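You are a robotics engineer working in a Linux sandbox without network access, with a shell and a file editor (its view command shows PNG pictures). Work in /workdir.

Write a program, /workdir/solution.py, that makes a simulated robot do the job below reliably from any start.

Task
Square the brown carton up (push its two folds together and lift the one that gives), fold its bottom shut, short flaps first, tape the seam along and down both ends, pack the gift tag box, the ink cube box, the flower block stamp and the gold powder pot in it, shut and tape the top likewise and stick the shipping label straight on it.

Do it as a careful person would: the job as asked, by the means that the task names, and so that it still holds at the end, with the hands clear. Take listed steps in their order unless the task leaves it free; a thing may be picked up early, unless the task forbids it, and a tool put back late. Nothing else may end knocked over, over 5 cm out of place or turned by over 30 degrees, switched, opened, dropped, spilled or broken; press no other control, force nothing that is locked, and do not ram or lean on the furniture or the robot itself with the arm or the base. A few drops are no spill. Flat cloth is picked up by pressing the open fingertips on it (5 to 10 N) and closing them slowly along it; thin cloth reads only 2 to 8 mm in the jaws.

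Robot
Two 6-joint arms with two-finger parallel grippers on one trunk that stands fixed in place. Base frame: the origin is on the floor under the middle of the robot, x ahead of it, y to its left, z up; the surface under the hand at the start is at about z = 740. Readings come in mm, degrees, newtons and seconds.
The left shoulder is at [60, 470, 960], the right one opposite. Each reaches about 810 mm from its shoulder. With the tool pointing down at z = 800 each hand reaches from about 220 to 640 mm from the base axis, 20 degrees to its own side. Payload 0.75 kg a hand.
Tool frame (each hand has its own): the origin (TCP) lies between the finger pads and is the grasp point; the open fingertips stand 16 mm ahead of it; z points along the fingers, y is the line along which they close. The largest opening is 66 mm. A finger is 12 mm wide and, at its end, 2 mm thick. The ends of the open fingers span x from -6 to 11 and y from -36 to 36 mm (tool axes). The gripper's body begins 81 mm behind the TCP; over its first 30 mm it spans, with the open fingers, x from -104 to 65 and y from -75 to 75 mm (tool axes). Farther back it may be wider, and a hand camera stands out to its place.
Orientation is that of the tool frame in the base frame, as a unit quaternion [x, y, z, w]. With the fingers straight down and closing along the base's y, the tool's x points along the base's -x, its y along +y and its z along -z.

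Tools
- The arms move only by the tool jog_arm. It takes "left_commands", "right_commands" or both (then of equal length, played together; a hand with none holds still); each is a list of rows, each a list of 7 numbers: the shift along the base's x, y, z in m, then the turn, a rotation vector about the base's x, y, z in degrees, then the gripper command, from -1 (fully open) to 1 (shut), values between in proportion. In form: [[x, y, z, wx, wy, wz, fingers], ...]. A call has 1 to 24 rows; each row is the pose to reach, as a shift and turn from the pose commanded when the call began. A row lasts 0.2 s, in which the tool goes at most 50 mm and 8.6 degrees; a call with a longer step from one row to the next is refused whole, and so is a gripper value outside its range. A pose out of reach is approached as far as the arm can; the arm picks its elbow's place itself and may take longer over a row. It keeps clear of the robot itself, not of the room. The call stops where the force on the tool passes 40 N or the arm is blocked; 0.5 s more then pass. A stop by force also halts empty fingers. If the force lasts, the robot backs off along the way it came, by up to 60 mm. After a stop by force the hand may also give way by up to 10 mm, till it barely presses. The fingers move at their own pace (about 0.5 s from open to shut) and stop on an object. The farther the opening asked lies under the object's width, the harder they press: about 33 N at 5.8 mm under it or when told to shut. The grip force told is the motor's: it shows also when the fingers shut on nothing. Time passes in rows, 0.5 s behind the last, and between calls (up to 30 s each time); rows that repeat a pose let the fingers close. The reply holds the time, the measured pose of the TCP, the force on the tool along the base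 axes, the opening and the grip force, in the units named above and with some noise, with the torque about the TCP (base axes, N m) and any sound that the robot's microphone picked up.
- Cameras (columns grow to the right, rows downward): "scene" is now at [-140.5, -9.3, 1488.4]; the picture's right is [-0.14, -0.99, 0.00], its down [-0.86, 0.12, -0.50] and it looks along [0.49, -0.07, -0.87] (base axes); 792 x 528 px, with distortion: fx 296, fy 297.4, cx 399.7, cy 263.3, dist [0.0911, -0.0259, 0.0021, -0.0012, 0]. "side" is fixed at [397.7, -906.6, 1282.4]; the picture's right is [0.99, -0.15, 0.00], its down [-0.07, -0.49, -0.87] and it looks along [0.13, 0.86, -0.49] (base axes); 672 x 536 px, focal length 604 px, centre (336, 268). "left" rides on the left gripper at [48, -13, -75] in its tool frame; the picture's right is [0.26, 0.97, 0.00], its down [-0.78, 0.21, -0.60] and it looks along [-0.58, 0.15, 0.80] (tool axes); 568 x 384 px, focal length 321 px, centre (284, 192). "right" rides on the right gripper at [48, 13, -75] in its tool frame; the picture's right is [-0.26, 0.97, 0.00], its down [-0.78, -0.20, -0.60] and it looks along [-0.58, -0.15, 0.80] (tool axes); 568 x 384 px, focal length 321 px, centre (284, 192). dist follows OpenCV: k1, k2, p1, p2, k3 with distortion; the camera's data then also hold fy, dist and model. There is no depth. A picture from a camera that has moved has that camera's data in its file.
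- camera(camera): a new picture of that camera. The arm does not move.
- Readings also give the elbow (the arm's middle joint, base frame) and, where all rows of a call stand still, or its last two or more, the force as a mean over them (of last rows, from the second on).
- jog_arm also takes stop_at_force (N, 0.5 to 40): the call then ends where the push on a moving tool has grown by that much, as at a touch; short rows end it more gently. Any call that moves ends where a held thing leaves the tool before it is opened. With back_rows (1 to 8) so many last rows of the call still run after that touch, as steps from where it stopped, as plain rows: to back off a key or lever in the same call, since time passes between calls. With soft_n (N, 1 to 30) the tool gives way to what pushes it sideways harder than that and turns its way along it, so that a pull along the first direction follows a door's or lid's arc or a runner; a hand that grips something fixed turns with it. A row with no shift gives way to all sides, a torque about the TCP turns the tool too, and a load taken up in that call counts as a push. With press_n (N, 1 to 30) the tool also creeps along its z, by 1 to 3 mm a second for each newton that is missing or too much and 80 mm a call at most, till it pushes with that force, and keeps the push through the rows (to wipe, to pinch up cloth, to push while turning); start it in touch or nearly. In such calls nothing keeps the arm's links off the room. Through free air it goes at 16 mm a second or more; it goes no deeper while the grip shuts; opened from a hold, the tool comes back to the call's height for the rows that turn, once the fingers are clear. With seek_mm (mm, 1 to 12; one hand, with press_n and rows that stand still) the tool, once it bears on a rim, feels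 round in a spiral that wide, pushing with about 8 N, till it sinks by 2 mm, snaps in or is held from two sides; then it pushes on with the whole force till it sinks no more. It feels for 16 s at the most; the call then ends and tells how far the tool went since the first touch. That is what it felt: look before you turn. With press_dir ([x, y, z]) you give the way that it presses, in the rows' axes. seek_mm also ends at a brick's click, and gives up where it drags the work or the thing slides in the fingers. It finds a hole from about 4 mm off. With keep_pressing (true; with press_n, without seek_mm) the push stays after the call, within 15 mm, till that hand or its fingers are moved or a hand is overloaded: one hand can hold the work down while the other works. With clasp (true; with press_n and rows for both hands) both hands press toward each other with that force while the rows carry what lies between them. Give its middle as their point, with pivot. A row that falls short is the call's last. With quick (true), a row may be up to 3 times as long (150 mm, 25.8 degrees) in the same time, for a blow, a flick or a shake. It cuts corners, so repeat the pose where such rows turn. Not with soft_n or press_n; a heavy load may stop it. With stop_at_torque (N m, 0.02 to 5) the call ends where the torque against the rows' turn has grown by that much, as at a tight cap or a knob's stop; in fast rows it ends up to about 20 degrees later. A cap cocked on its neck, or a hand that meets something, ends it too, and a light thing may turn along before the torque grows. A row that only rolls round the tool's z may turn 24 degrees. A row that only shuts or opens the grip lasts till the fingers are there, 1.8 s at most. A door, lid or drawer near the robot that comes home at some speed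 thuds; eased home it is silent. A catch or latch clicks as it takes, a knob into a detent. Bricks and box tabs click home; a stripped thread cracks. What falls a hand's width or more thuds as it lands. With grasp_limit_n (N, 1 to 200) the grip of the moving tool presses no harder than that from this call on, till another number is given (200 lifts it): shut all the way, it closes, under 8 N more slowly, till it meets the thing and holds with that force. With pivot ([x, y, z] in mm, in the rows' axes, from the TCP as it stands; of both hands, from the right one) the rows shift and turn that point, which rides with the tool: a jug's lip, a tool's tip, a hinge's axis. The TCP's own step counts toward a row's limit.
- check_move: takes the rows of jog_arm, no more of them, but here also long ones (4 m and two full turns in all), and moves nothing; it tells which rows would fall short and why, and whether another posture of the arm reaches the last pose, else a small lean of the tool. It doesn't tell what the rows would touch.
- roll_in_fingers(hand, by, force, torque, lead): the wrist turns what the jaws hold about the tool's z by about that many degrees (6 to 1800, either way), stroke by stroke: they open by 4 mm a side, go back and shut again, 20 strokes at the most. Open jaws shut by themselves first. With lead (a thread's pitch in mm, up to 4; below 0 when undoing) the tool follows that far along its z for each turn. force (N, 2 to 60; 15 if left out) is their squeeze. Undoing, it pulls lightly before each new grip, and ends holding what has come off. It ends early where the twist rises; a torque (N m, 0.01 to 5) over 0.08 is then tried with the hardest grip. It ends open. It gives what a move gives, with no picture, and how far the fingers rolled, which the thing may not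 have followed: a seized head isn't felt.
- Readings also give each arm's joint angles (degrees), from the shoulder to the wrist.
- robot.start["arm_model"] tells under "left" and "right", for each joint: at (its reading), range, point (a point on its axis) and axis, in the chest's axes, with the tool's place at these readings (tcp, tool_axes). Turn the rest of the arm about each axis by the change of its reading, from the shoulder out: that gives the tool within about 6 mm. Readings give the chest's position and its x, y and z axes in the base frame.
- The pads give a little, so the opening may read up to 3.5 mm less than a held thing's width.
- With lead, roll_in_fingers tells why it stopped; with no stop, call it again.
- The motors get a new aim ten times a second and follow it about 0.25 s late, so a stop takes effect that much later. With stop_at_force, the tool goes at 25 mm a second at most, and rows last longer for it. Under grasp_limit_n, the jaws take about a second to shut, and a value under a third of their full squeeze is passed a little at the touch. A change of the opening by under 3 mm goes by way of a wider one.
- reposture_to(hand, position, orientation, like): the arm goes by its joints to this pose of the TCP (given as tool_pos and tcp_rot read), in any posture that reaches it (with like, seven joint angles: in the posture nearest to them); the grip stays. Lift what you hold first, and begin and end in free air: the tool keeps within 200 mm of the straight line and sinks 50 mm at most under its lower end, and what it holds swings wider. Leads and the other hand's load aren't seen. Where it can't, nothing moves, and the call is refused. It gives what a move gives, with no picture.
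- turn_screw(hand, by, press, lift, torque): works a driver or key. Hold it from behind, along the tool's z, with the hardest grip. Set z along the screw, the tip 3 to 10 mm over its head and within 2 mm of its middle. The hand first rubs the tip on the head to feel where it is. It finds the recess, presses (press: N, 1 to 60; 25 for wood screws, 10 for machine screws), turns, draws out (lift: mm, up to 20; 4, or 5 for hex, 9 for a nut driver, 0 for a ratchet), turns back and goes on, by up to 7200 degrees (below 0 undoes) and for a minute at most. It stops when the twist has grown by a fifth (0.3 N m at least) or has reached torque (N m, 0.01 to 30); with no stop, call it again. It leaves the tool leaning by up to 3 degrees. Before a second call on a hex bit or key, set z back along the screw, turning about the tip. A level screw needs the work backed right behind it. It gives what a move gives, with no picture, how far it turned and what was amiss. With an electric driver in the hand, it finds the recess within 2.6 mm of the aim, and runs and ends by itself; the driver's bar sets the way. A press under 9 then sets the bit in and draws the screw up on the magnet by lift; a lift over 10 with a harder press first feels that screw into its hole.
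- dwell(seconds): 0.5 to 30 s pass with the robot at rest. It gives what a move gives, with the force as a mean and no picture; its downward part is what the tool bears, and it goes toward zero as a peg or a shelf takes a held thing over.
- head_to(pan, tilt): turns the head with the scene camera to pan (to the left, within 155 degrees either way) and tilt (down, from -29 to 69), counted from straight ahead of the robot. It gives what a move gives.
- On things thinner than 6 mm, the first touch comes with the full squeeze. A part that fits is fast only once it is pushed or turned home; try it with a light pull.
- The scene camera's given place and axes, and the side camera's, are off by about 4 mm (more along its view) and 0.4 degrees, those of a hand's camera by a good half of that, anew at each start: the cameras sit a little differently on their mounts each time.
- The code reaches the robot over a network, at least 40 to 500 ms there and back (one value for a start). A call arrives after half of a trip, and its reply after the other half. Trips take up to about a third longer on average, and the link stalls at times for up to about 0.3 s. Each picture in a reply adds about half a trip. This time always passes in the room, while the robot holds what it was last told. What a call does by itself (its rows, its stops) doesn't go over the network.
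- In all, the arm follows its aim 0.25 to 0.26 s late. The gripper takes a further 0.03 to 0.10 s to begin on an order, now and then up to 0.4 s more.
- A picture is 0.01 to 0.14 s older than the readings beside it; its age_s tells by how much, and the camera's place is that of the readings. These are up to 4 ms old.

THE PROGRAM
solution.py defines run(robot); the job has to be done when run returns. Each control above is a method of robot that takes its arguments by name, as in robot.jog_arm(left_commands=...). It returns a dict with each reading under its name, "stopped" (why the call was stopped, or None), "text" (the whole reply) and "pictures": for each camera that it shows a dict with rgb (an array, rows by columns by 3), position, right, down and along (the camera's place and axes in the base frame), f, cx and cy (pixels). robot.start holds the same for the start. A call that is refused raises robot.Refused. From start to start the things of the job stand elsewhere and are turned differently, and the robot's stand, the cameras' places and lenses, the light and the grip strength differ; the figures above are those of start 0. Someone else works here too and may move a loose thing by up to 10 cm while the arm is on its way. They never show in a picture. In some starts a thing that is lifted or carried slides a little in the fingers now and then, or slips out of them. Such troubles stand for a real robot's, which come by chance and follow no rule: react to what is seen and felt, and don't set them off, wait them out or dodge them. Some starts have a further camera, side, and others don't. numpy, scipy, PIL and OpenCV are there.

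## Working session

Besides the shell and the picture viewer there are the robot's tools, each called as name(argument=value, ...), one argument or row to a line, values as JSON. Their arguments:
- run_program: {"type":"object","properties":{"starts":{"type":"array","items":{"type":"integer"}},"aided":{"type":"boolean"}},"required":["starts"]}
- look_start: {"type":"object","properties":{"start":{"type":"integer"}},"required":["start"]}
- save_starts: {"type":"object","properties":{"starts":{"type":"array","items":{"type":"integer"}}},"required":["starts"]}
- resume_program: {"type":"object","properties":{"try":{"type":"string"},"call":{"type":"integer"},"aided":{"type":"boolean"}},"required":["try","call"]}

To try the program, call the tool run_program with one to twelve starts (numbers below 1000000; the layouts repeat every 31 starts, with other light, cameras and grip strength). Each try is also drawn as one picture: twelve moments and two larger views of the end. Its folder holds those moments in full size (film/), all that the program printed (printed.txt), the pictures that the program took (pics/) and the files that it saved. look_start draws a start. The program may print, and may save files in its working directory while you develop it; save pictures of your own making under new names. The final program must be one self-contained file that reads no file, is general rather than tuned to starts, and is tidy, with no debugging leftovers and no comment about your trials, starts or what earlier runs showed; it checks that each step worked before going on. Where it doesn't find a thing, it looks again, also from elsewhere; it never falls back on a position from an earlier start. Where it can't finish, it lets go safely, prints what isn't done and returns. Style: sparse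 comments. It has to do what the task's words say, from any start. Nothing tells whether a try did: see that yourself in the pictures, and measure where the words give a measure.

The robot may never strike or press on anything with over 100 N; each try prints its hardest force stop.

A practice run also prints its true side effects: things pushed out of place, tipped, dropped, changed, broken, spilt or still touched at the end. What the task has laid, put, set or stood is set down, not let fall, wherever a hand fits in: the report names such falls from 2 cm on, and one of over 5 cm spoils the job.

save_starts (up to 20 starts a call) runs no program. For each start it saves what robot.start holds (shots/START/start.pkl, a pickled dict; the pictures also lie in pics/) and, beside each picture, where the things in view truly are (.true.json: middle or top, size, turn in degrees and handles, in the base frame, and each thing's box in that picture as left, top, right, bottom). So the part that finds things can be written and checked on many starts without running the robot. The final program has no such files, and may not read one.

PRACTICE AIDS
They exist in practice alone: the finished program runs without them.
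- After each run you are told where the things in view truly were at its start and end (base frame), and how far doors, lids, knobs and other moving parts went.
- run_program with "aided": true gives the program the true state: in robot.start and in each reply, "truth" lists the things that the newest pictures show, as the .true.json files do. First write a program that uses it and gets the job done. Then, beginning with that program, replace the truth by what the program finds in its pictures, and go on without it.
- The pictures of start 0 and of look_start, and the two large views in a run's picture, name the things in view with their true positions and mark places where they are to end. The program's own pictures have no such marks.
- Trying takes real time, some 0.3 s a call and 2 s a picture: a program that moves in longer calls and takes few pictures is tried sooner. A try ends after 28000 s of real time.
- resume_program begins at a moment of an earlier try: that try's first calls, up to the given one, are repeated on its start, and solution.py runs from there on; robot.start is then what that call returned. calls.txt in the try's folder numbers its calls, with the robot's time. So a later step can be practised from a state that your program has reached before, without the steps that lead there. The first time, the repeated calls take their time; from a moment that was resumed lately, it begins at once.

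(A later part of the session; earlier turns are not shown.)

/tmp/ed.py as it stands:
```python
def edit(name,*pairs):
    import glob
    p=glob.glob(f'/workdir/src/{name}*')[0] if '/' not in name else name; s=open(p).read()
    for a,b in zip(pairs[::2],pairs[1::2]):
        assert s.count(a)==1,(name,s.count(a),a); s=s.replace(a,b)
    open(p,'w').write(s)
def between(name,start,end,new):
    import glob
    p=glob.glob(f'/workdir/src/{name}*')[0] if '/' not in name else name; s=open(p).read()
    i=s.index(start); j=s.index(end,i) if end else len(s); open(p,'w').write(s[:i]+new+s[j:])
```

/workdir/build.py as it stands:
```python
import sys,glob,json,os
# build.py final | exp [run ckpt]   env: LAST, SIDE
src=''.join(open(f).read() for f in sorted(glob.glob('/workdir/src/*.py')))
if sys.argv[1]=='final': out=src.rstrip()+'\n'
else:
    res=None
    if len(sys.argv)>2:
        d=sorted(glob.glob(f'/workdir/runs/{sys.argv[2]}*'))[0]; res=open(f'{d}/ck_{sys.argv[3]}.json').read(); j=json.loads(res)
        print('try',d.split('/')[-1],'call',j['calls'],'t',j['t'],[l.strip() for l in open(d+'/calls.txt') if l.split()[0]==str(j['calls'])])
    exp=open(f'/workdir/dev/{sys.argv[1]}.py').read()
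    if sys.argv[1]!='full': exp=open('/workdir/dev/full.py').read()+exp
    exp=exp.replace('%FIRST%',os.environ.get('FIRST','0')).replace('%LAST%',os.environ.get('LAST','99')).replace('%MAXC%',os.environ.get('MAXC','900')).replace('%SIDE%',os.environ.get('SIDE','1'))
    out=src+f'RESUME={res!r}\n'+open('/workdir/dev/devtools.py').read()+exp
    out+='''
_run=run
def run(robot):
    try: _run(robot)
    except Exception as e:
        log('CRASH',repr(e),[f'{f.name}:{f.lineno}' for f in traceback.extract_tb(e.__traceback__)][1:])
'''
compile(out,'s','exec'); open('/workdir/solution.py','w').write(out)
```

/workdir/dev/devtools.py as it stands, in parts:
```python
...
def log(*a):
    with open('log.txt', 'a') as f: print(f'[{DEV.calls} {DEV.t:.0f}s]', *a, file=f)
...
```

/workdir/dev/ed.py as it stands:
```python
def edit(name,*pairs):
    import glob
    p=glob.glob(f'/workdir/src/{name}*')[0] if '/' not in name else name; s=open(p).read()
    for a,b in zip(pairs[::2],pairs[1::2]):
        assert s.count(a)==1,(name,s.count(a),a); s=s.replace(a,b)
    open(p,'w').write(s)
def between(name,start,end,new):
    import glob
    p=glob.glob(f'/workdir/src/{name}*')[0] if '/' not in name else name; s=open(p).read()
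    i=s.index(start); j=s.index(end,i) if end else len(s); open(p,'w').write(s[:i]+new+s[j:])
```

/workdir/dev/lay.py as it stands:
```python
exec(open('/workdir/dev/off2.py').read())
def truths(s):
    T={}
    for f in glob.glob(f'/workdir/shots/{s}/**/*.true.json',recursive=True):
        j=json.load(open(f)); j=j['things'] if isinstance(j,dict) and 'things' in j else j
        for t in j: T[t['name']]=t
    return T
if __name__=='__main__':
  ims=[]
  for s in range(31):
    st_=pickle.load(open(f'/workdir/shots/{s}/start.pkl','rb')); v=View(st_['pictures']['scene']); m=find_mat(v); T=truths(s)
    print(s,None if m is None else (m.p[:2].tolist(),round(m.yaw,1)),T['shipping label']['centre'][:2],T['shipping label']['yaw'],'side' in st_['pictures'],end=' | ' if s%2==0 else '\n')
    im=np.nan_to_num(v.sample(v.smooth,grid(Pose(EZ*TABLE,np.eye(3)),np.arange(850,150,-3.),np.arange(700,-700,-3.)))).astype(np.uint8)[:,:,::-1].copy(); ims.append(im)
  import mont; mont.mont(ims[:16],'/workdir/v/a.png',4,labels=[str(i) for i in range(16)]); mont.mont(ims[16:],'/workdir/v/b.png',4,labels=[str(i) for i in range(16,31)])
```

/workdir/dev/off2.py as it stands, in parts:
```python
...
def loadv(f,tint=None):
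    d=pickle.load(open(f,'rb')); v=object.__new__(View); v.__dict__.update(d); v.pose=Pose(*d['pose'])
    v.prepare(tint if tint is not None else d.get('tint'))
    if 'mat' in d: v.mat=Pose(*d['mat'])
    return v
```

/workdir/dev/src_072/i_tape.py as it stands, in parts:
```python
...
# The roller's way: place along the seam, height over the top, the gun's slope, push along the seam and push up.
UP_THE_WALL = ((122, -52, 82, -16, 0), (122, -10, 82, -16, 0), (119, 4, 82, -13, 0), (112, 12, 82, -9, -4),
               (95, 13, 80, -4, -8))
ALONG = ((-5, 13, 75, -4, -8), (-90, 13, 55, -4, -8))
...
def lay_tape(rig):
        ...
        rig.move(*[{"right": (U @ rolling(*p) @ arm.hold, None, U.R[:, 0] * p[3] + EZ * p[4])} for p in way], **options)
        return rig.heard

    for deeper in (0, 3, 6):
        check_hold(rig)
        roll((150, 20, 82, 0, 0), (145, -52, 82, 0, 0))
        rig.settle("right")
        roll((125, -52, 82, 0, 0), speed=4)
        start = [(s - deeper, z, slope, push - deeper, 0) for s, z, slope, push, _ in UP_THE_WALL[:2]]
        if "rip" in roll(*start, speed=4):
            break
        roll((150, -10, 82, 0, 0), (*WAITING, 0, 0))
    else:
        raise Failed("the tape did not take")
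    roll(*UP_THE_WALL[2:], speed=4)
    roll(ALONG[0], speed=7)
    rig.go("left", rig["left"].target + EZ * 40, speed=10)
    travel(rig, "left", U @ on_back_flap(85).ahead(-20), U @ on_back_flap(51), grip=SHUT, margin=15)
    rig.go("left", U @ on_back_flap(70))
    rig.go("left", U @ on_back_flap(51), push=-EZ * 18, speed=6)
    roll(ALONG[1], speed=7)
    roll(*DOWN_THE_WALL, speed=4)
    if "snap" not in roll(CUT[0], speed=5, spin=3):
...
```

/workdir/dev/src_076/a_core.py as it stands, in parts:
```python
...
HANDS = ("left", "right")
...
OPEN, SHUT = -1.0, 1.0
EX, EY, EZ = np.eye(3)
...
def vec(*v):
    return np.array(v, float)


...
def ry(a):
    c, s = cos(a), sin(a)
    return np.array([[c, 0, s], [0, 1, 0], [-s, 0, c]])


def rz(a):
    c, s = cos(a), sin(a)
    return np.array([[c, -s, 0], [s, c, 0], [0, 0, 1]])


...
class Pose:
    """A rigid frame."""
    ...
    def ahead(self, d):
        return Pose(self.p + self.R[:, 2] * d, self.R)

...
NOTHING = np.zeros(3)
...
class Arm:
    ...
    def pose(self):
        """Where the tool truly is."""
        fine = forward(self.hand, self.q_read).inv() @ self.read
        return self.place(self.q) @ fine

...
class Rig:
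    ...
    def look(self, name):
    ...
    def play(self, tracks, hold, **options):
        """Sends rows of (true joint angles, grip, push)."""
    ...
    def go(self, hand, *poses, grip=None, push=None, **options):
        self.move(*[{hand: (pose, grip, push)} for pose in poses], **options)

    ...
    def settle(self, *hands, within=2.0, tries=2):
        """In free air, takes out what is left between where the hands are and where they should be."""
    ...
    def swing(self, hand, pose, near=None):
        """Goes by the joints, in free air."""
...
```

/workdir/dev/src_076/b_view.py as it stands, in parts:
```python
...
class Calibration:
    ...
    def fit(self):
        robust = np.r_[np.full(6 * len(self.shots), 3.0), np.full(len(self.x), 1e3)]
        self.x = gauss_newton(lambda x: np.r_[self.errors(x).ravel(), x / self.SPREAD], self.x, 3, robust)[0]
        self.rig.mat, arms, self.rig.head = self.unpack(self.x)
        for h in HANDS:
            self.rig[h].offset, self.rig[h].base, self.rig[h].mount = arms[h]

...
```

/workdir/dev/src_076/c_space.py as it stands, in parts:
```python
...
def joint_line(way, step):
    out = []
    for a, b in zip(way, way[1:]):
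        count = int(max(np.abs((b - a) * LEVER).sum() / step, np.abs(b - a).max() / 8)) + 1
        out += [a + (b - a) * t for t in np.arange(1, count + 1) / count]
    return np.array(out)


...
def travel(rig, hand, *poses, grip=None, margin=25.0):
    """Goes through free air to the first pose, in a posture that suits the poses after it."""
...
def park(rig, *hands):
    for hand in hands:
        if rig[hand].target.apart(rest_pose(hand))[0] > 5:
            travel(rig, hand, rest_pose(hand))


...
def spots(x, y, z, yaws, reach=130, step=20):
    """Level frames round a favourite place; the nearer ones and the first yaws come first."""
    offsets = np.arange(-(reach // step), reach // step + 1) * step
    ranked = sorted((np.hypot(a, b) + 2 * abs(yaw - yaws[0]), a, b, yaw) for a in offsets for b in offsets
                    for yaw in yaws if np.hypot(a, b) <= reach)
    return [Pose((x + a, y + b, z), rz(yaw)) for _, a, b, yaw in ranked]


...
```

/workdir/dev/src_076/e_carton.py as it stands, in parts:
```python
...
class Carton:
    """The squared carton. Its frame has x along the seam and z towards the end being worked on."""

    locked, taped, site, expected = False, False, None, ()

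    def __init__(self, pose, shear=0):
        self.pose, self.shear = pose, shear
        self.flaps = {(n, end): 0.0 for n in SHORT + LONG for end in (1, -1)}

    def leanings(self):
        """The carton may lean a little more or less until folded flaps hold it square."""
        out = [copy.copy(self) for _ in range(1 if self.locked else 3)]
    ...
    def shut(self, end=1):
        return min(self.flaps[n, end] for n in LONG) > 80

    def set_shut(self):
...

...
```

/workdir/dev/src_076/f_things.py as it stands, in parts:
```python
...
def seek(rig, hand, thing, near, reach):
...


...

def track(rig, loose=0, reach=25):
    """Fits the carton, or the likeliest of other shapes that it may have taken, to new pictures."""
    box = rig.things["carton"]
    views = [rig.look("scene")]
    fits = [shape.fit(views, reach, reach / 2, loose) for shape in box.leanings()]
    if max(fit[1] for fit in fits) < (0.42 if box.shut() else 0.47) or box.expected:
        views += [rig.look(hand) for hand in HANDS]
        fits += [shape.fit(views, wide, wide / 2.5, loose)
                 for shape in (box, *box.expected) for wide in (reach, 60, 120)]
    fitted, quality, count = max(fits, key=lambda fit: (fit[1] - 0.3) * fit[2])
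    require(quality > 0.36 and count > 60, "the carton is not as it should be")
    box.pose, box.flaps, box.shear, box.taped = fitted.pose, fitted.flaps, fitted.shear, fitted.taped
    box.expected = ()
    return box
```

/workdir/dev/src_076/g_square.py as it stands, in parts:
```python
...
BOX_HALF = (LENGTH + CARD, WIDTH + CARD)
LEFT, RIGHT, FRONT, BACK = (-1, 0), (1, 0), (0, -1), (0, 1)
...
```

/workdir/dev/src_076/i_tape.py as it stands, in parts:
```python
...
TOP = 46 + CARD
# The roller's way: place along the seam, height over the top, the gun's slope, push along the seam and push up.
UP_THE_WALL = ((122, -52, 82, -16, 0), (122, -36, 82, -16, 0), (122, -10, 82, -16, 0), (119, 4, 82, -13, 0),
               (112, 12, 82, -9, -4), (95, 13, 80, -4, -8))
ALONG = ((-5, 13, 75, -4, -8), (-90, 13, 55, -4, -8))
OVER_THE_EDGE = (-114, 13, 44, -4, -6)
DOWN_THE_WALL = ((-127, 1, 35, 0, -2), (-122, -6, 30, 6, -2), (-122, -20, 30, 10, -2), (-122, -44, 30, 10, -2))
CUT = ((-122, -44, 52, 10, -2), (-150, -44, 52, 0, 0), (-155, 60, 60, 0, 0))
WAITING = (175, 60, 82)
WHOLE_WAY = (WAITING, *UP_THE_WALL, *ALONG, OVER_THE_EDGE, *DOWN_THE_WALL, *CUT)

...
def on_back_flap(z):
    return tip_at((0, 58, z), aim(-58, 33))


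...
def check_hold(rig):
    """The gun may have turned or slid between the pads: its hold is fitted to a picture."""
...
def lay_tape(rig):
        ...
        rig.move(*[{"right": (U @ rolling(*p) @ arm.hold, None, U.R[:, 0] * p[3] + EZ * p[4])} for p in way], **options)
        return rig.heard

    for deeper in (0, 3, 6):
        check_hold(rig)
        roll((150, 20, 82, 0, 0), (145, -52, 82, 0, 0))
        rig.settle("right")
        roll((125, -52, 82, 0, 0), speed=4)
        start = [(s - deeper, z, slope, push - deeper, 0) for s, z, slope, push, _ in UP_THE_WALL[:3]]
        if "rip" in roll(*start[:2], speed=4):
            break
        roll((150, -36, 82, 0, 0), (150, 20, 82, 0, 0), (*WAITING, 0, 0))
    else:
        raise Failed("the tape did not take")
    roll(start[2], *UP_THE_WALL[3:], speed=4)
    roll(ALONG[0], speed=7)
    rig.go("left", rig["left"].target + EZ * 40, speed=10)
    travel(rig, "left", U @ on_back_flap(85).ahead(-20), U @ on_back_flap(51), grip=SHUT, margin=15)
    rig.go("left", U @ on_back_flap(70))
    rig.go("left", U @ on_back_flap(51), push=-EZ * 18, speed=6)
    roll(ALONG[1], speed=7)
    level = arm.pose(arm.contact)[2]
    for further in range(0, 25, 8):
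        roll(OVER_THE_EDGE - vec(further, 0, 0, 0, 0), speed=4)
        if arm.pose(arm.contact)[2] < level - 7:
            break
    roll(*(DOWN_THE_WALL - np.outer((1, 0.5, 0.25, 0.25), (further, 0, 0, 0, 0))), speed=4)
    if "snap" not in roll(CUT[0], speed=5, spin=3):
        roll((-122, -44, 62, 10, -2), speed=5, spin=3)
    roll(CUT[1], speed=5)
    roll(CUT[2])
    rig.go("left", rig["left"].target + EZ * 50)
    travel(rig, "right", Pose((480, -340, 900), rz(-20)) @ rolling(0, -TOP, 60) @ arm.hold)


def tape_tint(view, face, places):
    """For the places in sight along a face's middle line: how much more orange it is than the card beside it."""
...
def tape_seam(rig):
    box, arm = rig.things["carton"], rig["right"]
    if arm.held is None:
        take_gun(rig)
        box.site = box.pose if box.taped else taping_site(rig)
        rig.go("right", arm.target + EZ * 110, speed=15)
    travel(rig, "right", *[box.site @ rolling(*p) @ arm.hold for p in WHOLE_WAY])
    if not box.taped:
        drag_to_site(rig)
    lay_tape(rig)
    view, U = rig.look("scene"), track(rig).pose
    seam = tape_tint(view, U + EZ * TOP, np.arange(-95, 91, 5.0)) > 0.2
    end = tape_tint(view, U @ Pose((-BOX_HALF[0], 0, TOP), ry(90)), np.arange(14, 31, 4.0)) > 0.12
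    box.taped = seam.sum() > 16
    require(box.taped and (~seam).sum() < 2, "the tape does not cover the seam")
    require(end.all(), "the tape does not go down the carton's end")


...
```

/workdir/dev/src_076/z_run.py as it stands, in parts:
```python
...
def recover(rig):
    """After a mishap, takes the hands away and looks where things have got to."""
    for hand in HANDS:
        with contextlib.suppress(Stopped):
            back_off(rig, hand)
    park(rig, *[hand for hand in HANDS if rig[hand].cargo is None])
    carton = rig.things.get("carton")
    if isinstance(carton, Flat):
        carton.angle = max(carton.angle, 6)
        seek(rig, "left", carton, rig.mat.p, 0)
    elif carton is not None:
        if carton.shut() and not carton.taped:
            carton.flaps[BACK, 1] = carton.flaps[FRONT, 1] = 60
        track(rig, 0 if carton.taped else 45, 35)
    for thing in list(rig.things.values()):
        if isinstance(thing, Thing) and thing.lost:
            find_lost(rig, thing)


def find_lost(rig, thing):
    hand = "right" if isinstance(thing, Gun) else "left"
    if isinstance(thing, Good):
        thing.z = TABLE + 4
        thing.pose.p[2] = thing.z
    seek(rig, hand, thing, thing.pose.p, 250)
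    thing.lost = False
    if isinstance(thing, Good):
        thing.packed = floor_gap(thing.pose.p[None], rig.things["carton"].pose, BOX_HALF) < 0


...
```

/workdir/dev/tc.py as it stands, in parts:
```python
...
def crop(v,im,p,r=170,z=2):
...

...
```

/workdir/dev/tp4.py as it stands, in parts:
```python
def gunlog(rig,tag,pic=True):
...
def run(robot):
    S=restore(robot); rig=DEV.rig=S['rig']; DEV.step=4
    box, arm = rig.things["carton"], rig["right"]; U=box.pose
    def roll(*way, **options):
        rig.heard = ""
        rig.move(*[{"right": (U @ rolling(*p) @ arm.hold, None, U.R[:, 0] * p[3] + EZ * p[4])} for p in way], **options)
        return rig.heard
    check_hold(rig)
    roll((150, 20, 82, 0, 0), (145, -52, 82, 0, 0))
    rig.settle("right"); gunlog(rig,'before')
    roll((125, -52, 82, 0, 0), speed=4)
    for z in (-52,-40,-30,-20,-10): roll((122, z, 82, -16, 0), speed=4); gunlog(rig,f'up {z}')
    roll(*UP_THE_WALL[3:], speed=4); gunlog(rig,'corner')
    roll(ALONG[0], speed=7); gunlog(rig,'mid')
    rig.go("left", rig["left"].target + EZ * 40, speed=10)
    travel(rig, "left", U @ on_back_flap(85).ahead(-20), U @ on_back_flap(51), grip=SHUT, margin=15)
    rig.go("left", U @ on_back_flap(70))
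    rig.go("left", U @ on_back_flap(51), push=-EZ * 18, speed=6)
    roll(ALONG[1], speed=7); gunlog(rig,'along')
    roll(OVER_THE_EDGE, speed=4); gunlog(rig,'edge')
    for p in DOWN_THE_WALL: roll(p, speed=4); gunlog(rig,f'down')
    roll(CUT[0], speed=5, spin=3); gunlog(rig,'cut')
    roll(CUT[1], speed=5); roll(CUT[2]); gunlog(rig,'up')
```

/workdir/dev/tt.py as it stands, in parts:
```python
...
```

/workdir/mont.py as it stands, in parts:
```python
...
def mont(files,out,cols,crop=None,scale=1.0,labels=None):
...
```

```bash
cd /workdir; for d in runs/076*; do grep -E "roller \[-1(14|22|2[0-9]|3[0-9])|wall " $d/log.txt | sed -E 's/\[[0-9]+ [0-9]+s\] +//; s/roller //' | tr '\n' ' ' | sed -E 's/(wall [0-9]+ \[[^]]*\])/\1\n/g' | sed "s/^/${d: -3} /" | cut -c1-200; echo; done | grep wall; python3 - <<'E'
exec(open('/workdir/dev/tt.py').read())
ims=[];labs=[]
for D,cs in (('077_start206',(214,220,223,226,229,233)),('078_start208',(233,240))):
  for c in cs:
    v=loadv(f'runs/{D}/v{c:03d}_scene.pkl')
    im=cv2.resize(v.rgb[:,:,::-1],None,fx=3,fy=3,interpolation=cv2.INTER_CUBIC); im=(255*(im/255.)**.6).astype(np.uint8)
    ims.append(crop(v,im,vec(345,-50,880),150,3)); labs.append(D[-3:]+f' {c}')
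mont.mont(ims,'/workdir/v/a.png',4,labels=labs)
E
```

```text
200 [-114.   13.] [-130.8    1.5] [-122.  -44.] [-116.8  -48. ] [-122.  -44.] [-113.4  -39.3] wall 5 [62 64 65 66 68]
200  [-114.   13.] [-129.2    3.1] [-122.  -44.] [-113.6  -45. ] [-122.  -44.] [-110.2  -43.7] wall 5 [ 1  2  4  5 11]
200  [-114.   13.] [-128.8    1.3] [-122.  -44.] [-113.5  -47.4] [-122.  -44.] [-110.6  -42.3] wall 5 [39 42 46 50 52]
201 [-114.   13.] [-130.4    0.9] [-122.  -44.] [-120.8  -48.8] [-122.  -44.] [-116.6  -45.2] wall 5 [50 51 51 52 56]
201  [-114.   13.] [-130.5    1.7] [-122.  -44.] [-117.7  -48.7] [-122.  -44.] [-113.2  -44.8] wall 5 [39 40 42 42 42]
202 [-114.   13.] [-122.3    3.9] [-122.   13.] [-135.3   -6.4] [-124.  -44.] [-116.4  -57.1] [-122.  -44.] [-116.4  -44.9] [-122.  -44.] [-120.8  -40.4] wall 5 [52 52 53 53 54]
202  [-114.   13.] [-129.2   -2. ] [-122.  -44.] [-115.8  -52.3] [-122.  -44.] [-112.9  -44.4] wall 5 [40 45 48 48 49]
203 [-114.   13.] [-129.1   -0.1] [-122.  -44.] [-119.   -48.1] [-122.  -44.] [-114.4  -43.1] wall 5 [40 42 42 42 43]
203  [-114.   13.] [-128.5    1.6] [-122.  -44.] [-117.1  -47.7] [-122.  -44.] [-113.2  -44.4] wall 5 [31 33 36 36 38]
204 [-114.   13.] [-129.7   -2.6] [-122.  -44.] [-120.   -50.8] [-122.  -44.] [-116.5  -47.5] wall 5 [60 60 66 75 81]
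204  [-114.   13.] [-127.8   -1.5] [-122.  -44.] [-118.7  -50.1] [-122.  -44.] [-115.1  -46.4] wall 5 [54 57 64 66 68]
205 [-114.   13.] [-132.1   -3.3] [-122.  -44.] [-120.4  -53.1] [-122.  -44.] [-118.   -51.8] wall 5 [53 54 55 56 59]
205  [-114.   13.] [-126.6    0.8] [-122.  -44.] [-116.8  -49.1] [-122.  -44.] [-112.2  -47.2] wall 5 [28 33 37 38 40]
206 [-114.   13.] [-131.     0.7] [-122.  -44.] [-117.   -48.1] [-122.  -44.] [-113.3  -42. ] wall 5 [0 0 1 2 3]
206  [-114.   13.] [-130.3    0.3] [-122.  -44.] [-115.6  -47.9] [-122.  -44.] [-113.4  -41.4] wall 5 [0 3 3 3 5]
206  [-114.   13.] [-126.5    6.1] [-122.   13.] [-136.8    1.8] [-124.  -44.] [-117.4  -47.3] [-122.  -44.] [-116.1  -40.8] wall 5 [-4 -2  0  4  9]
206  [-114.   13.] [-129.6    0.1] [-122.  -44.] [-115.3  -48.5] [-122.  -44.] [-112.6  -40.8] wall 5 [0 1 1 1 7]
207 [-114.   13.] [-129.8   -1.8] [-122.  -44.] [-116.4  -51.8] [-122.  -44.] [-112.8  -46. ] wall 5 [46 46 46 49 51]
207  [-114.   13.] [-125.9   -0.1] [-122.  -44.] [-115.7  -51.1] [-122.  -44.] [-112.2  -44. ] wall 5 [24 26 29 32 35]
209 [-114.   13.] [-130.9   -0.3] [-122.  -44.] [-119.   -50.3] [-122.  -44.] [-115.6  -47.5] wall 5 [40 42 43 45 47]
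209  [-114.   13.] [-126.9    2.8] [-122.  -44.] [-114.1  -49.8] [-122.  -44.] [-111.   -44.7] wall 5 [30 32 34 35 36]
210 [-114.   13.] [-130.     1.1] [-122.  -44.] [-117.7  -47. ] [-122.  -44.] [-115.   -46.3] wall 5 [62 64 64 64 65]
210  [-114.   13.] [-128.    -0.4] [-122.  -44.] [-116.4  -50.8] [-122.  -44.] [-115.   -43.5] wall 5 [52 54 57 57 57]
211 [-114.   13.] [-127.5   -0.7] [-122.  -44.] [-117.7  -49.2] [-122.  -44.] [-113.9  -43.3] wall 5 [54 56 57 58 59]
211  [-114.   13.] [-127.4    2.2] [-122.  -44.] [-116.8  -48. ] [-122.  -44.] [-112.4  -45.2] wall 5 [36 42 43 43 46]
```

View /workdir/v/a.png

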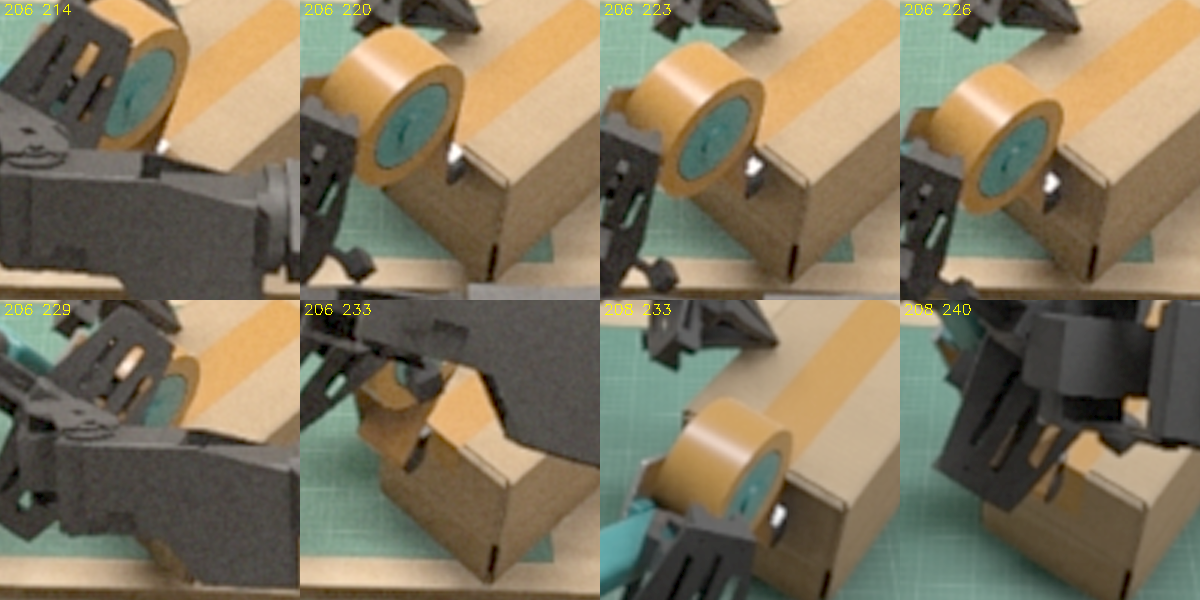

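```bash
cd /workdir; cat src/c_space.py; python3 - <<'E'
exec(open('/workdir/dev/tt.py').read())
import re
ims=[];labs=[]
for D in sorted(glob.glob('runs/076*')):
    for c in [int(m) for m in re.findall(r'\[(\d+) \d+s\] wall',open(D+'/log.txt').read())]:
        f=f'{D}/v{c+1:03d}_side.jpg'
        im=cv2.imread(f) if glob.glob(f) else None
        if im is None: continue
        im=im[170:400,170:400]; im=(255*(im/255.)**.7).astype(np.uint8); ims.append(im); labs.append(D[-3:]+f' {c}')
mont.mont(ims,'/workdir/v/a.png',6,labels=labs)
E
```

```text
# ---------------------------------------------------------------- keeping clear

def block(pose, low, high):
    """A box given by two corners in a frame, as (frame of its middle, half sizes)."""
    low, high = vec(*low), vec(*high)
    return Pose(pose((low + high) / 2), pose.R), np.abs(high - low) / 2


def own_stand():
    """The robot's platform and the feet of its arms."""
    feet = [block(Pose(SHOULDER[h], rz(a)), (-85, -35, -130), (85, 35, 40)) for h in HANDS for a in range(0, 180, 45)]
    return [block(WORLD, (-300, -700, 600), (175, 700, 835))] + feet


def hand_balls(hand, width, cargo):
    """Balls (x, y, z, radius) in the tool frame that cover the cargo, the fingers and then the hand's body."""
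    balls = [] if cargo is None else list(cargo)
    for z in (13, 4, -8, -22, -38, -55, -72):
        radius = min(2.5 + (16 - z) * 0.16, 12)
        spread = min(6 + (16 - z) * 0.3, 27) - radius
        balls += [(1.5 + a * spread, b * (width / 2 + radius - 1), z, radius) for a in (-1, 1) for b in (-1, 1)]
    balls += [(x, y, -97, 16) for x in (-8, 10) for y in np.linspace(-61, 61, 7)]
    s = SIDE[hand]
    balls += [(52, 13 * s, -92, 15), (32, 13 * s, -100, 10), (-10, 0, -135, 29), (-5, 0, -168, 29), (0, 0, -200, 33),
              (-55, 0, -138, 17), (-88, -6, -126, 26), (-88, 6, -126, 26)]
    return np.array(balls, float)


BODY = 22


def arm_balls(arm, q, local):
    tool, _, points = chain(arm.hand, q)
    forearm = points[3] + np.linspace(0.12, 1, 9)[:, None] * (points[2] - points[3])
    return arm.base(np.r_[tool(local[:, :3]), forearm]), np.r_[local[:, 3], 38, 40, 38, np.full(6, 30.0)]


def obstacles(rig, without):
    """(name, frame, half sizes) of each block of the room and of the things."""
    return [(name, *part) for name, thing in rig.things.items() if name not in without
            for part in (thing if isinstance(thing, list) else thing.blocks())]


class Space:
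    """What one arm has to keep clear of; its fingers and cargo may meet what is named in touching."""

    def __init__(self, rig, hand, without=(), touching=(), other=True, width=66, cargo=None):
        self.hand, self.arm = hand, rig[hand]
        self.local = hand_balls(hand, width, self.arm.cargo if cargo is None else cargo)
        self.names, frames, halves = zip(*obstacles(rig, without))
        self.axes, self.middles = np.array([f.R for f in frames]), np.array([f.p @ f.R for f in frames])
        self.halves = np.array(halves)
        self.allowed = np.outer(np.isin(self.names, touching), np.arange(len(self.local) + 9) < len(self.local) - BODY)
        mate = rig[HANDS[hand == "left"]]
        self.other = arm_balls(mate, mate.q, hand_balls(mate.hand, mate.width, mate.cargo)) if other else None

    def gaps(self, q):
        """The distance to each block and to the other arm."""
        centres, radii = arm_balls(self.arm, q, self.local)
        out = np.abs(centres @ self.axes - self.middles[:, None]) - self.halves[:, None]
        gaps = np.linalg.norm(np.maximum(out, 0), axis=2) + np.minimum(out.max(2), 0) - radii
        gaps = np.where(self.allowed, 999, gaps).min(1)
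        if self.other is None:
            return gaps
        return np.r_[gaps, (cdist(centres, self.other[0]) - radii[:, None] - self.other[1]).min()]

    def detour(self, q, other, rng):
        """Random joint angles near q: with the hand drawn back and up, or some joints on their way to other."""
        if rng.random() < 0.4:
            return q + ((other - q) * rng.random(6) + rng.normal(vec(0, -12, -8, 0, 0, 0), 14)) * rng.uniform(0.2, 1)
        pose = forward(self.hand, q)
        shift = (-pose.R[:, 2] * rng.uniform(0, 90) + EZ * rng.uniform(0, 90) + rng.normal(0, 20, 3)
                 + unit(SHOULDER[self.hand] - pose.p) * rng.uniform(0, 70))
        via = inverse(self.hand, pose + shift * rng.uniform(0.3, 1), q)
        if via is not None and rng.random() < 0.4:
            via[3:] += (other - via)[3:] * rng.random(3)
        return via

    def route(self, start, goal, margin=25.0):
        """Joint angles to pass through; the margin shrinks near ends that are themselves close to something."""
        ends = [(q, self.gaps(q)) for q in (start, goal)]

        def free(a, b):
            way = joint_line(corners(a, b), 14)
            for q in way[np.argsort(-np.arange(len(way)) * 0.618 % 1)]:
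                need = np.min([g - 2 + 0.15 * np.abs((q - e) * LEVER).sum() for e, g in ends], axis=0)
                if (self.gaps(q) < np.minimum(need, margin)).any():
                    return False
            return True

        if free(start, goal):
            return [goal]
        rng = np.random.default_rng(0)
        trees = [[[start]], [[goal]]]
        for attempt in range(1500):
            if attempt % 300 == 299:
                margin = max(margin * 0.7, 8)
            side = int(len(trees[0]) > len(trees[1])) if rng.random() < 0.7 else rng.integers(2)
            path = trees[side][rng.integers(len(trees[side]))]
            via = self.detour(path[-1], (goal, start)[side], rng)
            if via is None or abs(via[4]) < 15 or room(via) < 6 or not free(path[-1], via):
                continue
            trees[side].append(path + [via])
            for mate in sorted(trees[1 - side], key=lambda p: len(p) + rng.random())[:4] + trees[1 - side][-2:]:
                if free(via, mate[-1]):
                    whole = path + [via] + mate[::-1]
                    whole = whole[::-1] if side else whole
                    short = [start]
                    while len(whole) > 1:
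                        whole = whole[next(i for i in range(len(whole) - 1, 0, -1)
                                           if i == 1 or free(whole[0], whole[i])):]
                        short.append(whole[0])
                    return short[1:]
        raise Failed(f"no free way for the {self.hand} arm")


LEVER = vec(7, 6, 5, 2, 3, 1)


def corners(a, b):
    """From joint angles a to b; where the wrist passes through straight, the other joints wait."""
    if a[4] * b[4] > 0:
        return [a, b]
    middle = a + (b - a) * a[4] / (a[4] - b[4])
    return [a] + [middle + np.eye(6)[4] * 14 * np.sign(end[4]) for end in (a, b)] + [b]


def joint_line(way, step):
    out = []
    for a, b in zip(way, way[1:]):
        count = int(max(np.abs((b - a) * LEVER).sum() / step, np.abs(b - a).max() / 8)) + 1
        out += [a + (b - a) * t for t in np.arange(1, count + 1) / count]
    return np.array(out)


def follow(hand, q, poses):
    """The joint angles along straight moves through poses, and the least room to limits and wrist flips."""
    track, least = [q], room(q)
    for a, b in zip(poses, poses[1:]):
        far, angle = a.apart(b)
        count = int(max(far / 20, angle / 8)) + 1
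        for t in np.arange(1, count + 1) / count:
            q = inverse(hand, a.towards(b, t), track[-1])
            if q is None:
                return track, -1
            least = min(least, room(q), 35 - np.abs(q - track[-1]).max(), abs(q[4]) + 2)
            track.append(q)
    return track, least


def runs(arm, poses):
    """The ways in which an arm can follow poses."""
    poses = [arm.base.inv() @ pose for pose in poses]
    found = (follow(arm.hand, q, poses) for q in postures(arm.hand, poses[0]))
    return (run for run in found if run[1] > 1)


def posture_for(rig, hand, poses):
    """The posture in which to begin a run of poses, or None; of the roomy ones, the nearest."""
    arm = rig[hand]
    rated = [(min(least, 15) - np.abs(track[0] - arm.q).sum() / 50, track[0]) for track, least in runs(arm, poses)]
    return max(rated, key=lambda r: r[0])[1] if rated else None


def travel(rig, hand, *poses, grip=None, margin=25.0):
    """Goes through free air to the first pose, in a posture that suits the poses after it."""
    arm = rig[hand]
    goal = posture_for(rig, hand, poses)
    require(goal is not None, f"the {hand} arm does not reach {np.round(poses[0].p)}")
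    grip = arm.grip if grip is None else grip
    route = [arm.goal] + Space(rig, hand, width=max(arm.width, 33 * (1 - grip))).route(arm.goal, goal, margin)
    arm.trim = np.zeros(6)
    way = route[:1] + [q for a, b in zip(route, route[1:]) for q in corners(a, b)[1:]]
    for i, leg in enumerate(list(leg) for _, leg in itertools.groupby(way, lambda q: q[4] > 0)):
        if i:
            rig.swing(hand, arm.place(leg[0]), leg[0])
        rig.play({hand: [(q, grip, NOTHING) for q in joint_line(leg, 55)]}, 1)
    if arm.adrift or np.abs(arm.q - goal).max() > 30:
        with contextlib.suppress(rig.robot.Refused):
            rig.swing(hand, poses[0], goal)
    require(arm.pose.apart(poses[0])[0] < 35, f"the {hand} arm did not arrive")


def park(rig, *hands):
    for hand in hands:
        if rig[hand].target.apart(rest_pose(hand))[0] > 5:
            travel(rig, hand, rest_pose(hand))


# ---------------------------------------------------------------- choosing among ways

def ease(rig, hand, poses, load=None, strain=12.9, clear=12.0, without=("carton",), touching=("table",), **held):
    """How easily an arm runs through poses: 1 with room to spare, below 0 not at all."""
    best, space = -1, None
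    for track, least in runs(rig[hand], poses):
        space = space or Space(rig, hand, without, touching, False, **held)
        track = track[::2] + track[-1:]
        gap = min(space.gaps(q).min() for q in track)
        torque = max(abs(weight_torque(hand, q, load)[1]) for q in track)
        best = max(best, min(least / 12, (gap + 3) / (clear + 3), (strain - torque) / 1.2))
        if best >= 1:
            break
    return best


def easiest(rig, hand, way, styles):
    """The rating and the style of the first way that is easy for an arm, else of the easiest."""
    rated = []
    for style in styles:
        rated.append((ease(rig, hand, way(style)), style))
        if rated[-1][0] > 0.7:
            break
    return max(rated, key=lambda pair: pair[0])


def choose(options, rate, purpose):
    """The first option whose ratings all reach 1, else the one whose worst rating is best."""
    best, chosen = 0, None
    for option in options:
        least = 1
        for rating in rate(option):
            least = min(least, rating)
            if least <= best:
                break
        else:
            best, chosen = least, option
            if best == 1:
                break
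    require(chosen is not None, f"there is no room {purpose}")
    return chosen


def spots(x, y, z, yaws, reach=130, step=20):
    """Level frames round a favourite place; the nearer ones and the first yaws come first."""
    offsets = np.arange(-(reach // step), reach // step + 1) * step
    ranked = sorted((np.hypot(a, b) + 2 * abs(yaw - yaws[0]), a, b, yaw) for a in offsets for b in offsets
                    for yaw in yaws if np.hypot(a, b) <= reach)
    return [Pose((x + a, y + b, z), rz(yaw)) for _, a, b, yaw in ranked]


def footprints(rig, *without):
    """Points round the foot of all that stands on the table."""
    return np.concatenate([pose(rectangle(*half[:2], 0, 12)[:, 0])
                           for _, pose, half in obstacles(rig, ("table", "carton") + without)])


def floor_gap(points, pose, half):
    """How far a level rectangle keeps from the points."""
    out = np.abs(pose.local(points)[..., :2]) - half
    return (np.linalg.norm(np.maximum(out, 0), axis=-1) + np.minimum(out.max(-1), 0)).min(-1)


def overhang(rig, pose, half):
    """How far a level rectangle sticks out over the mat's near rim."""
    return -MAT[0] - rig.mat.local(pose(rectangle(*half, 0)[:, 0]))[:, 0].min()
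```

View /workdir/v/a.png

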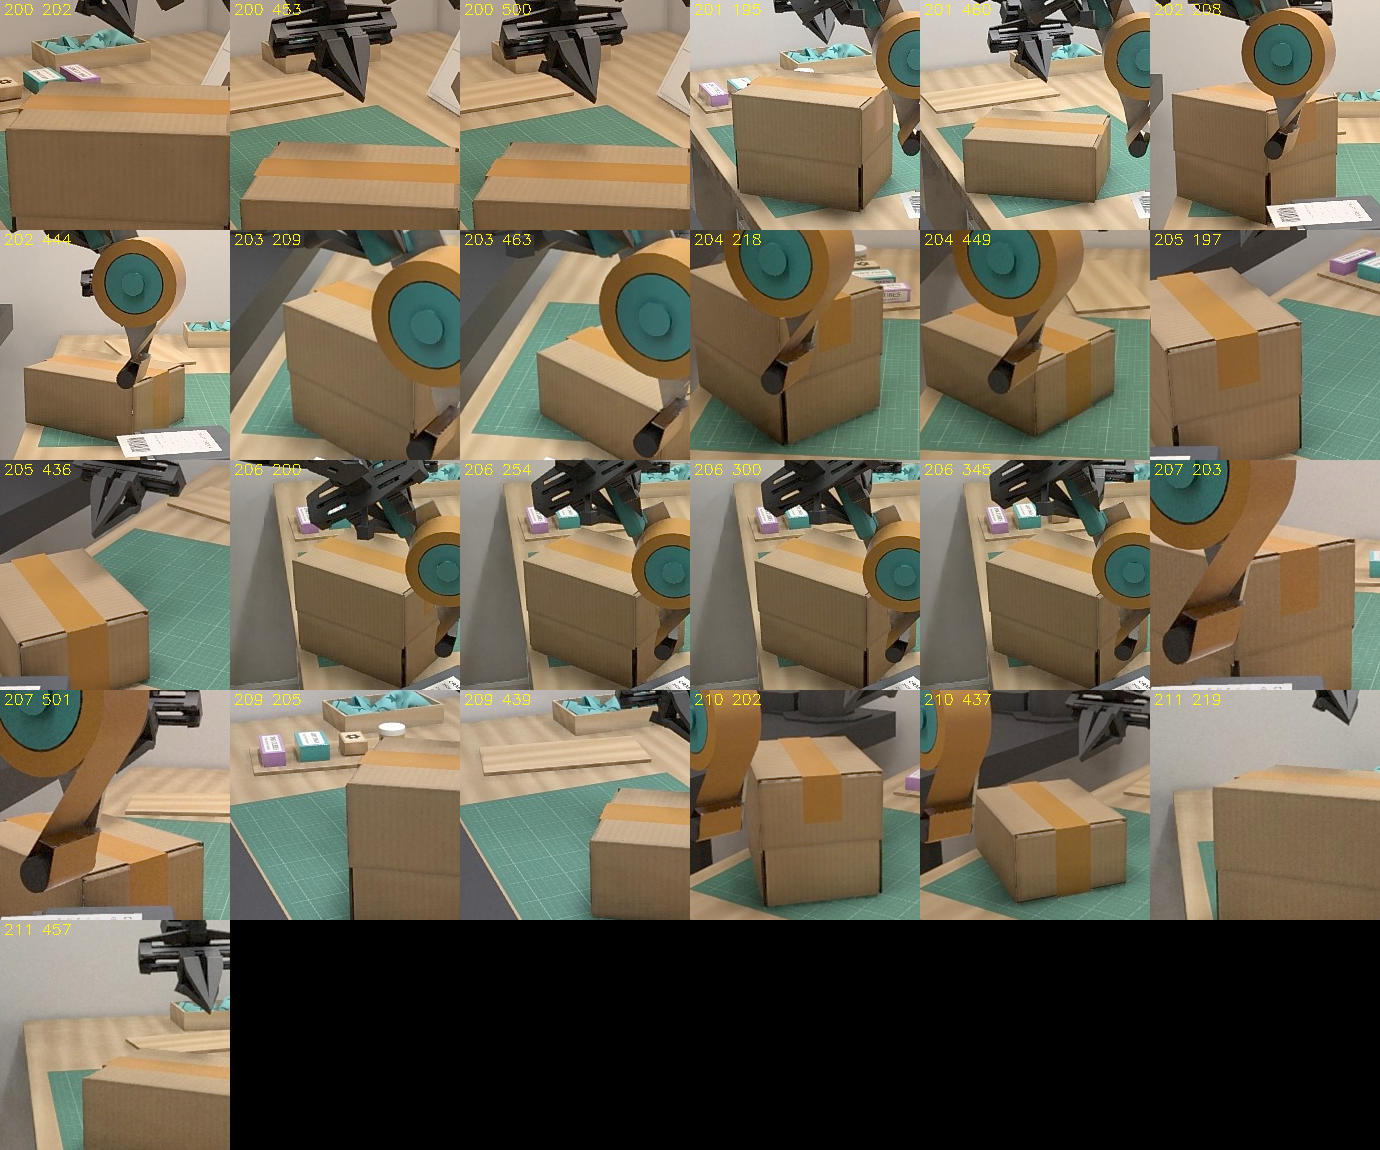

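```bash
cd /workdir; cat > dev/e_tmp.py <<'E'
from ed import *
edit('i_','''UP_THE_WALL = ((122, -52, 82, -16, 0), (122, -36, 82, -16, 0), (122, -10, 82, -16, 0), (119, 4, 82, -13, 0),
               (112, 12, 82, -9, -4), (95, 13, 80, -4, -8))''','''UP_THE_WALL = ((122, -52, 82, -16, 0), (122, -10, 82, -16, 0), (119, 4, 82, -13, 0), (112, 12, 82, -9, -4),
               (95, 13, 80, -4, -8))''',
'''DOWN_THE_WALL = ((-127, 1, 35, 0, -2), (-122, -6, 30, 6, -2), (-122, -20, 30, 10, -2), (-122, -44, 30, 10, -2))
CUT = ((-122, -44, 52, 10, -2), (-150, -44, 52, 0, 0), (-155, 60, 60, 0, 0))''',
'''DOWN_THE_WALL = ((-127, 1, 35, 0, -2), (-120, -3, 30, 6, -2), (-115, -10, 29, 13, -2), (-115, -42, 29, 13, -2))
CUT = ((-118, -42, 52, 12, -2), (-118, -42, 62, 12, -2))
AWAY = ((-150, -42, 52, 0, 0), (-155, 60, 60, 0, 0))''',
'''*DOWN_THE_WALL, *CUT)''','''*DOWN_THE_WALL, CUT[0], *AWAY)''',
'''UP_THE_WALL[:3]]
        if "rip" in roll(*start[:2], speed=4):
            break
        roll((150, -36, 82, 0, 0), (150, 20, 82, 0, 0), (*WAITING, 0, 0))''','''UP_THE_WALL[:2]]
        if "rip" in roll(*start, speed=4):
            break
        roll((150, -10, 82, 0, 0), (*WAITING, 0, 0))''',
'''    roll(start[2], *UP_THE_WALL[3:], speed=4)''','''    roll(*UP_THE_WALL[2:], speed=4)''',
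'''    roll(*(DOWN_THE_WALL - np.outer((1, 0.5, 0.25, 0.25), (further, 0, 0, 0, 0))), speed=4)
    if "snap" not in roll(CUT[0], speed=5, spin=3):
        roll((-122, -44, 62, 10, -2), speed=5, spin=3)
    roll(CUT[1], speed=5)
    roll(CUT[2])
''','''    shifts = (-further, -further / 2, box.firmer, box.firmer)
    roll(*[(s + shift, *rest) for (s, *rest), shift in zip(DOWN_THE_WALL, shifts)], speed=4)
    for cut in CUT:
        if "snap" in roll(cut, speed=5, spin=3):
            break
    roll(AWAY[0], speed=5)
    roll(AWAY[1])
''',
'''    box.taped = seam.sum() > 16
''','''    box.taped, box.firmer = seam.sum() > 16, 0 if end.all() else box.firmer + 4
''')
edit('e_','''    locked, taped, site, expected = False, False, None, ()''','''    locked, taped, site, firmer, expected = False, False, None, 0, ()''')
edit('c_','''        if i:
            rig.swing(hand, arm.place(leg[0]), leg[0])
        rig.play({hand: [(q, grip, NOTHING) for q in joint_line(leg, 55)]}, 1)
''','''        if i:
            try:
                rig.swing(hand, arm.place(leg[0]), leg[0])
            except rig.robot.Refused:
                leg.insert(0, arm.goal)
        rig.play({hand: [(q, grip, NOTHING) for q in joint_line(leg, 55)]}, 1)
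''')
edit('z_','''    park(rig, *[hand for hand in HANDS if rig[hand].cargo is None])
    carton = rig.things.get("carton")
    if isinstance(carton, Flat):
        carton.angle = max(carton.angle, 6)
        seek(rig, "left", carton, rig.mat.p, 0)
    elif carton is not None:
        if carton.shut() and not carton.taped:
            carton.flaps[BACK, 1] = carton.flaps[FRONT, 1] = 60
        track(rig, 0 if carton.taped else 45, 35)
''','''    carton = rig.things.get("carton")
    if isinstance(carton, Carton) and carton.shut() and not carton.taped:
        carton.flaps[BACK, 1] = carton.flaps[FRONT, 1] = 45
    park(rig, *[hand for hand in HANDS if rig[hand].cargo is None])
    if isinstance(carton, Flat):
        carton.angle = max(carton.angle, 6)
        seek(rig, "left", carton, rig.mat.p, 0)
    elif carton is not None:
        find_carton(rig, carton)
''','''def find_lost(rig, thing):''','''def find_carton(rig, box):
    """Where the carton is not near its last place, it is looked for all over the mat."""
    loose = 0 if box.taped else 45
    try:
        track(rig, loose, 35)
    except Failed:
        views, fits = [rig.look("scene")], []
        for place in spots(440, 20, box.pose.p[2], (-90, -45, -135, 0), 190, 130):
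            shape = copy.copy(box)
            shape.pose = Pose(place.p, rz(place.yaw - box.pose.yaw) @ box.pose.R)
            fits.append(shape.fit(views, 75, 25, loose // 3))
        box.expected = [max(fits, key=merit)[0]]
        track(rig, loose, 35)


def find_lost(rig, thing):''')
edit('f_','''    fitted, quality, count = max(fits, key=lambda fit: (fit[1] - 0.3) * fit[2])''','''    fitted, quality, count = max(fits, key=merit)''',
'''def track(rig, loose=0, reach=25):''','''def merit(fit):
    _, quality, count = fit
    return (quality - 0.3) * count


def track(rig, loose=0, reach=25):''')
E
cd dev; python3 e_tmp.py; cd ..; cat > dev/d21.py <<'E'
__name__='x'
exec(open('/workdir/dev/d19.py').read())
import time
v=loadv('runs/076_start208/v209_scene.pkl'); v.name='scene'
box=Carton(Pose((401,-117,861),rz(-35))); box.locked=True; box.set_shut(); box.flaps[BACK,1]=box.flaps[FRONT,1]=45
t=time.time(); fits=[]
for place in spots(440, 20, box.pose.p[2], (-90, -45, -135, 0), 190, 130):
    shape=copy.copy(box); shape.pose=Pose(place.p, rz(place.yaw - box.pose.yaw) @ box.pose.R); fits.append(shape.fit([v],75,25,15))
print(len(fits),time.time()-t)
for f in sorted(fits,key=merit)[-6:]: print(f[0].pose.p.round(),round(f[0].pose.yaw),round(f[1],2),round(f[2]))
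E
python3 dev/d21.py; python3 - <<'E'
s=open('/workdir/dev/tp4.py').read()
s=s[:s.index("    check_hold(rig)")]
s+='''    for firmer in (0,8):
        check_hold(rig)
        roll((150, 20, 82, 0, 0), (145, -52, 82, 0, 0))
        rig.settle("right")
        roll((125, -52, 82, 0, 0), speed=4)
        roll(*UP_THE_WALL[:2], speed=4)
        roll(*UP_THE_WALL[2:], speed=4)
        roll(ALONG[0], speed=7)
        if not firmer:
            rig.go("left", rig["left"].target + EZ * 40, speed=10)
            travel(rig, "left", U @ on_back_flap(85).ahead(-20), U @ on_back_flap(51), grip=SHUT, margin=15)
            rig.go("left", U @ on_back_flap(70))
            rig.go("left", U @ on_back_flap(51), push=-EZ * 18, speed=6)
        roll(ALONG[1], speed=7)
        roll(OVER_THE_EDGE, speed=4); gunlog(rig,'edge')
        way=[(s + shift, *rest) for (s, *rest), shift in zip(DOWN_THE_WALL, (0,0,firmer,firmer))]
        roll(*way[:3], speed=4); gunlog(rig,'wall'); roll(way[3], speed=4); gunlog(rig,'down')
        for cut in CUT:
            h=roll(cut, speed=5, spin=3); gunlog(rig,'cut')
            if 'snap' in h: break
        roll(AWAY[0], speed=5); roll(AWAY[1]); roll((-60,70,75,0,0),(*WAITING,0,0)); gunlog(rig,'away')
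        log(tape_tint(rig.look('scene'), U @ Pose((-BOX_HALF[0], 0, TOP), ry(90)), np.arange(10, 71, 8.0))*100)
'''
open('/workdir/dev/tp5.py','w').write(s)
E
MAXC=800 SIDE=0 python3 build.py tp5 076_start206 t176
```

```text
36 28.768712997436523
[494.  97. 861.] 9 0.23 246
[452.  69. 861.] -73 0.25 300
[256.  79. 861.] -90 0.27 185
[ 430. -162.  861.] -93 0.29 292
[468.  58. 861.] -85 0.51 269
[468.  58. 861.] -85 0.51 270
try 076_start206 call 176 t 432.4 ['176 432.6 s camera']
```

resume_program(
  try="076_start206",
  call=176,
  aided=true,
)

```text
start 206: the program ran to its end; ended at 541 s after 59 calls; force stops 0; side effects: wc carton back bottom is still touched; wc gun is still touched; picture: runs/079_start206/film.png
truly, at the start (base frame, mm): brown carton middle [496.0, 186.0, 742.0], turned -115.0 degrees; gift tag box middle [422.0, 415.0, 763.0], turned -87.0 degrees; brown carton inside top [460.0, 203.0, 818.0], turned -115.0 degrees; ink cube box middle [352.0, 412.0, 761.0], turned -87.0 degrees; flower block stamp middle [496.0, 419.0, 761.0], turned -87.0 degrees; gold powder pot middle [568.0, 423.0, 768.0], turned -87.0 degrees; shipping label middle [460.0, -382.0, 815.0], turned -66.0 degrees; brown carton right bottom flap middle [348.0, 56.0, 744.0], turned to -0.0 degrees (shut 90.0, open 0.0); brown carton back bottom flap middle [357.0, 85.0, 751.0], turned to 0.0 degrees (shut 90.0, open 0.0); brown carton right wall middle [421.0, 22.0, 744.0], turned to 2.0 degrees (shut 90.0, open 0.0); brown carton back wall middle [433.0, 50.0, 751.0], turned to 178.0 degrees (shut 90.0, open 0.0); order board middle [460.0, 418.0, 744.0], turned -87.0 degrees; brown carton left bottom flap middle [435.0, 247.0,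 748.0], turned to 0.0 degrees (shut 90.0, open 0.0); brown carton front bottom flap middle [419.0, 221.0, 742.0], turned to 0.0 degrees (shut 90.0, open 0.0); brown carton right top flap middle [494.0, -11.0, 744.0], turned to -0.0 degrees (shut 90.0, open 0.0); brown carton back top flap middle [510.0, 15.0, 751.0], turned to 0.0 degrees (shut 90.0, open 0.0)
truly, at the end (base frame, mm): brown carton middle [380.0, -176.0, 861.0], turned -42.0 degrees; gift tag box middle [422.0, 415.0, 763.0], turned -87.0 degrees; brown carton inside top [432.0, -120.0, 901.0], turned -42.0 degrees; ink cube box middle [352.0, 412.0, 761.0], turned -87.0 degrees; flower block stamp middle [496.0, 419.0, 761.0], turned -87.0 degrees; gold powder pot middle [568.0, 423.0, 768.0], turned -87.0 degrees; shipping label middle [460.0, -382.0, 815.0], turned -66.0 degrees; brown carton back bottom flap middle [458.0, -92.0, 907.0], turned to 90.3 degrees (shut 90.0, open 0.0); teal tape gun middle [562.0, -256.0, 1104.0], turned -28.0 degrees; brown carton left bottom flap middle [381.0, -74.0, 903.0], turned to 90.0 degrees (shut 90.0, open 0.0); brown carton front bottom flap middle [406.0, -148.0, 907.0], turned to 90.2 degrees (shut 90.0, open 0.0); brown carton right bottom flap middle [483.0, -166.0, 903.0], turned to 90.0 degrees (shut 90.0, open 0.0); brown carton left wall middle [353.0, -48.0, 861.0], turned to 89.6 degrees (shut 90.0, open 0.0); brown carton right wall middle [511.0, -192.0, 861.0], turned to 89.6 degrees (shut 90.0, open 0.0); brown carton left top flap middle [353.0, -48.0, 781.0], turned to 0.0 degrees (shut 90.0, open 0.0); brown carton right top flap middle [511.0, -192.0, 781.0], turned to 0.0 degrees (shut 90.0, open 0.0)
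truly, parts that move: brown carton right bottom flap turns from 90 (shut) to 0 (open) degrees: -0 at the start, -0 to 90 on the way, 90 at the end; brown carton back bottom flap turns from 90 (shut) to 0 (open) degrees: 0 at the start, 0 to 90.3 on the way, 90.3 at the end; brown carton right wall turns from 90 (shut) to 0 (open) degrees: 2 at the start, 2 to 89.7 on the way, 89.6 at the end; brown carton back wall turns from 90 (shut) to 0 (open) degrees: 178 at the start, 178 to 178 on the way, 178 at the end; brown carton left bottom flap turns from 90 (shut) to 0 (open) degrees: 0 at the start, 0 to 90 on the way, 90 at the end; brown carton front bottom flap turns from 90 (shut) to 0 (open) degrees: 0 at the start, 0 to 90.3 on the way, 90.2 at the end; brown carton right top flap turns from 90 (shut) to 0 (open) degrees: -0 at the start, -0 to -0 on the way, 0 at the end; brown carton back top flap turns from 90 (shut) to 0 (open) degrees: 0 at the start, 0 to 0 on the way, 0 at the end
```

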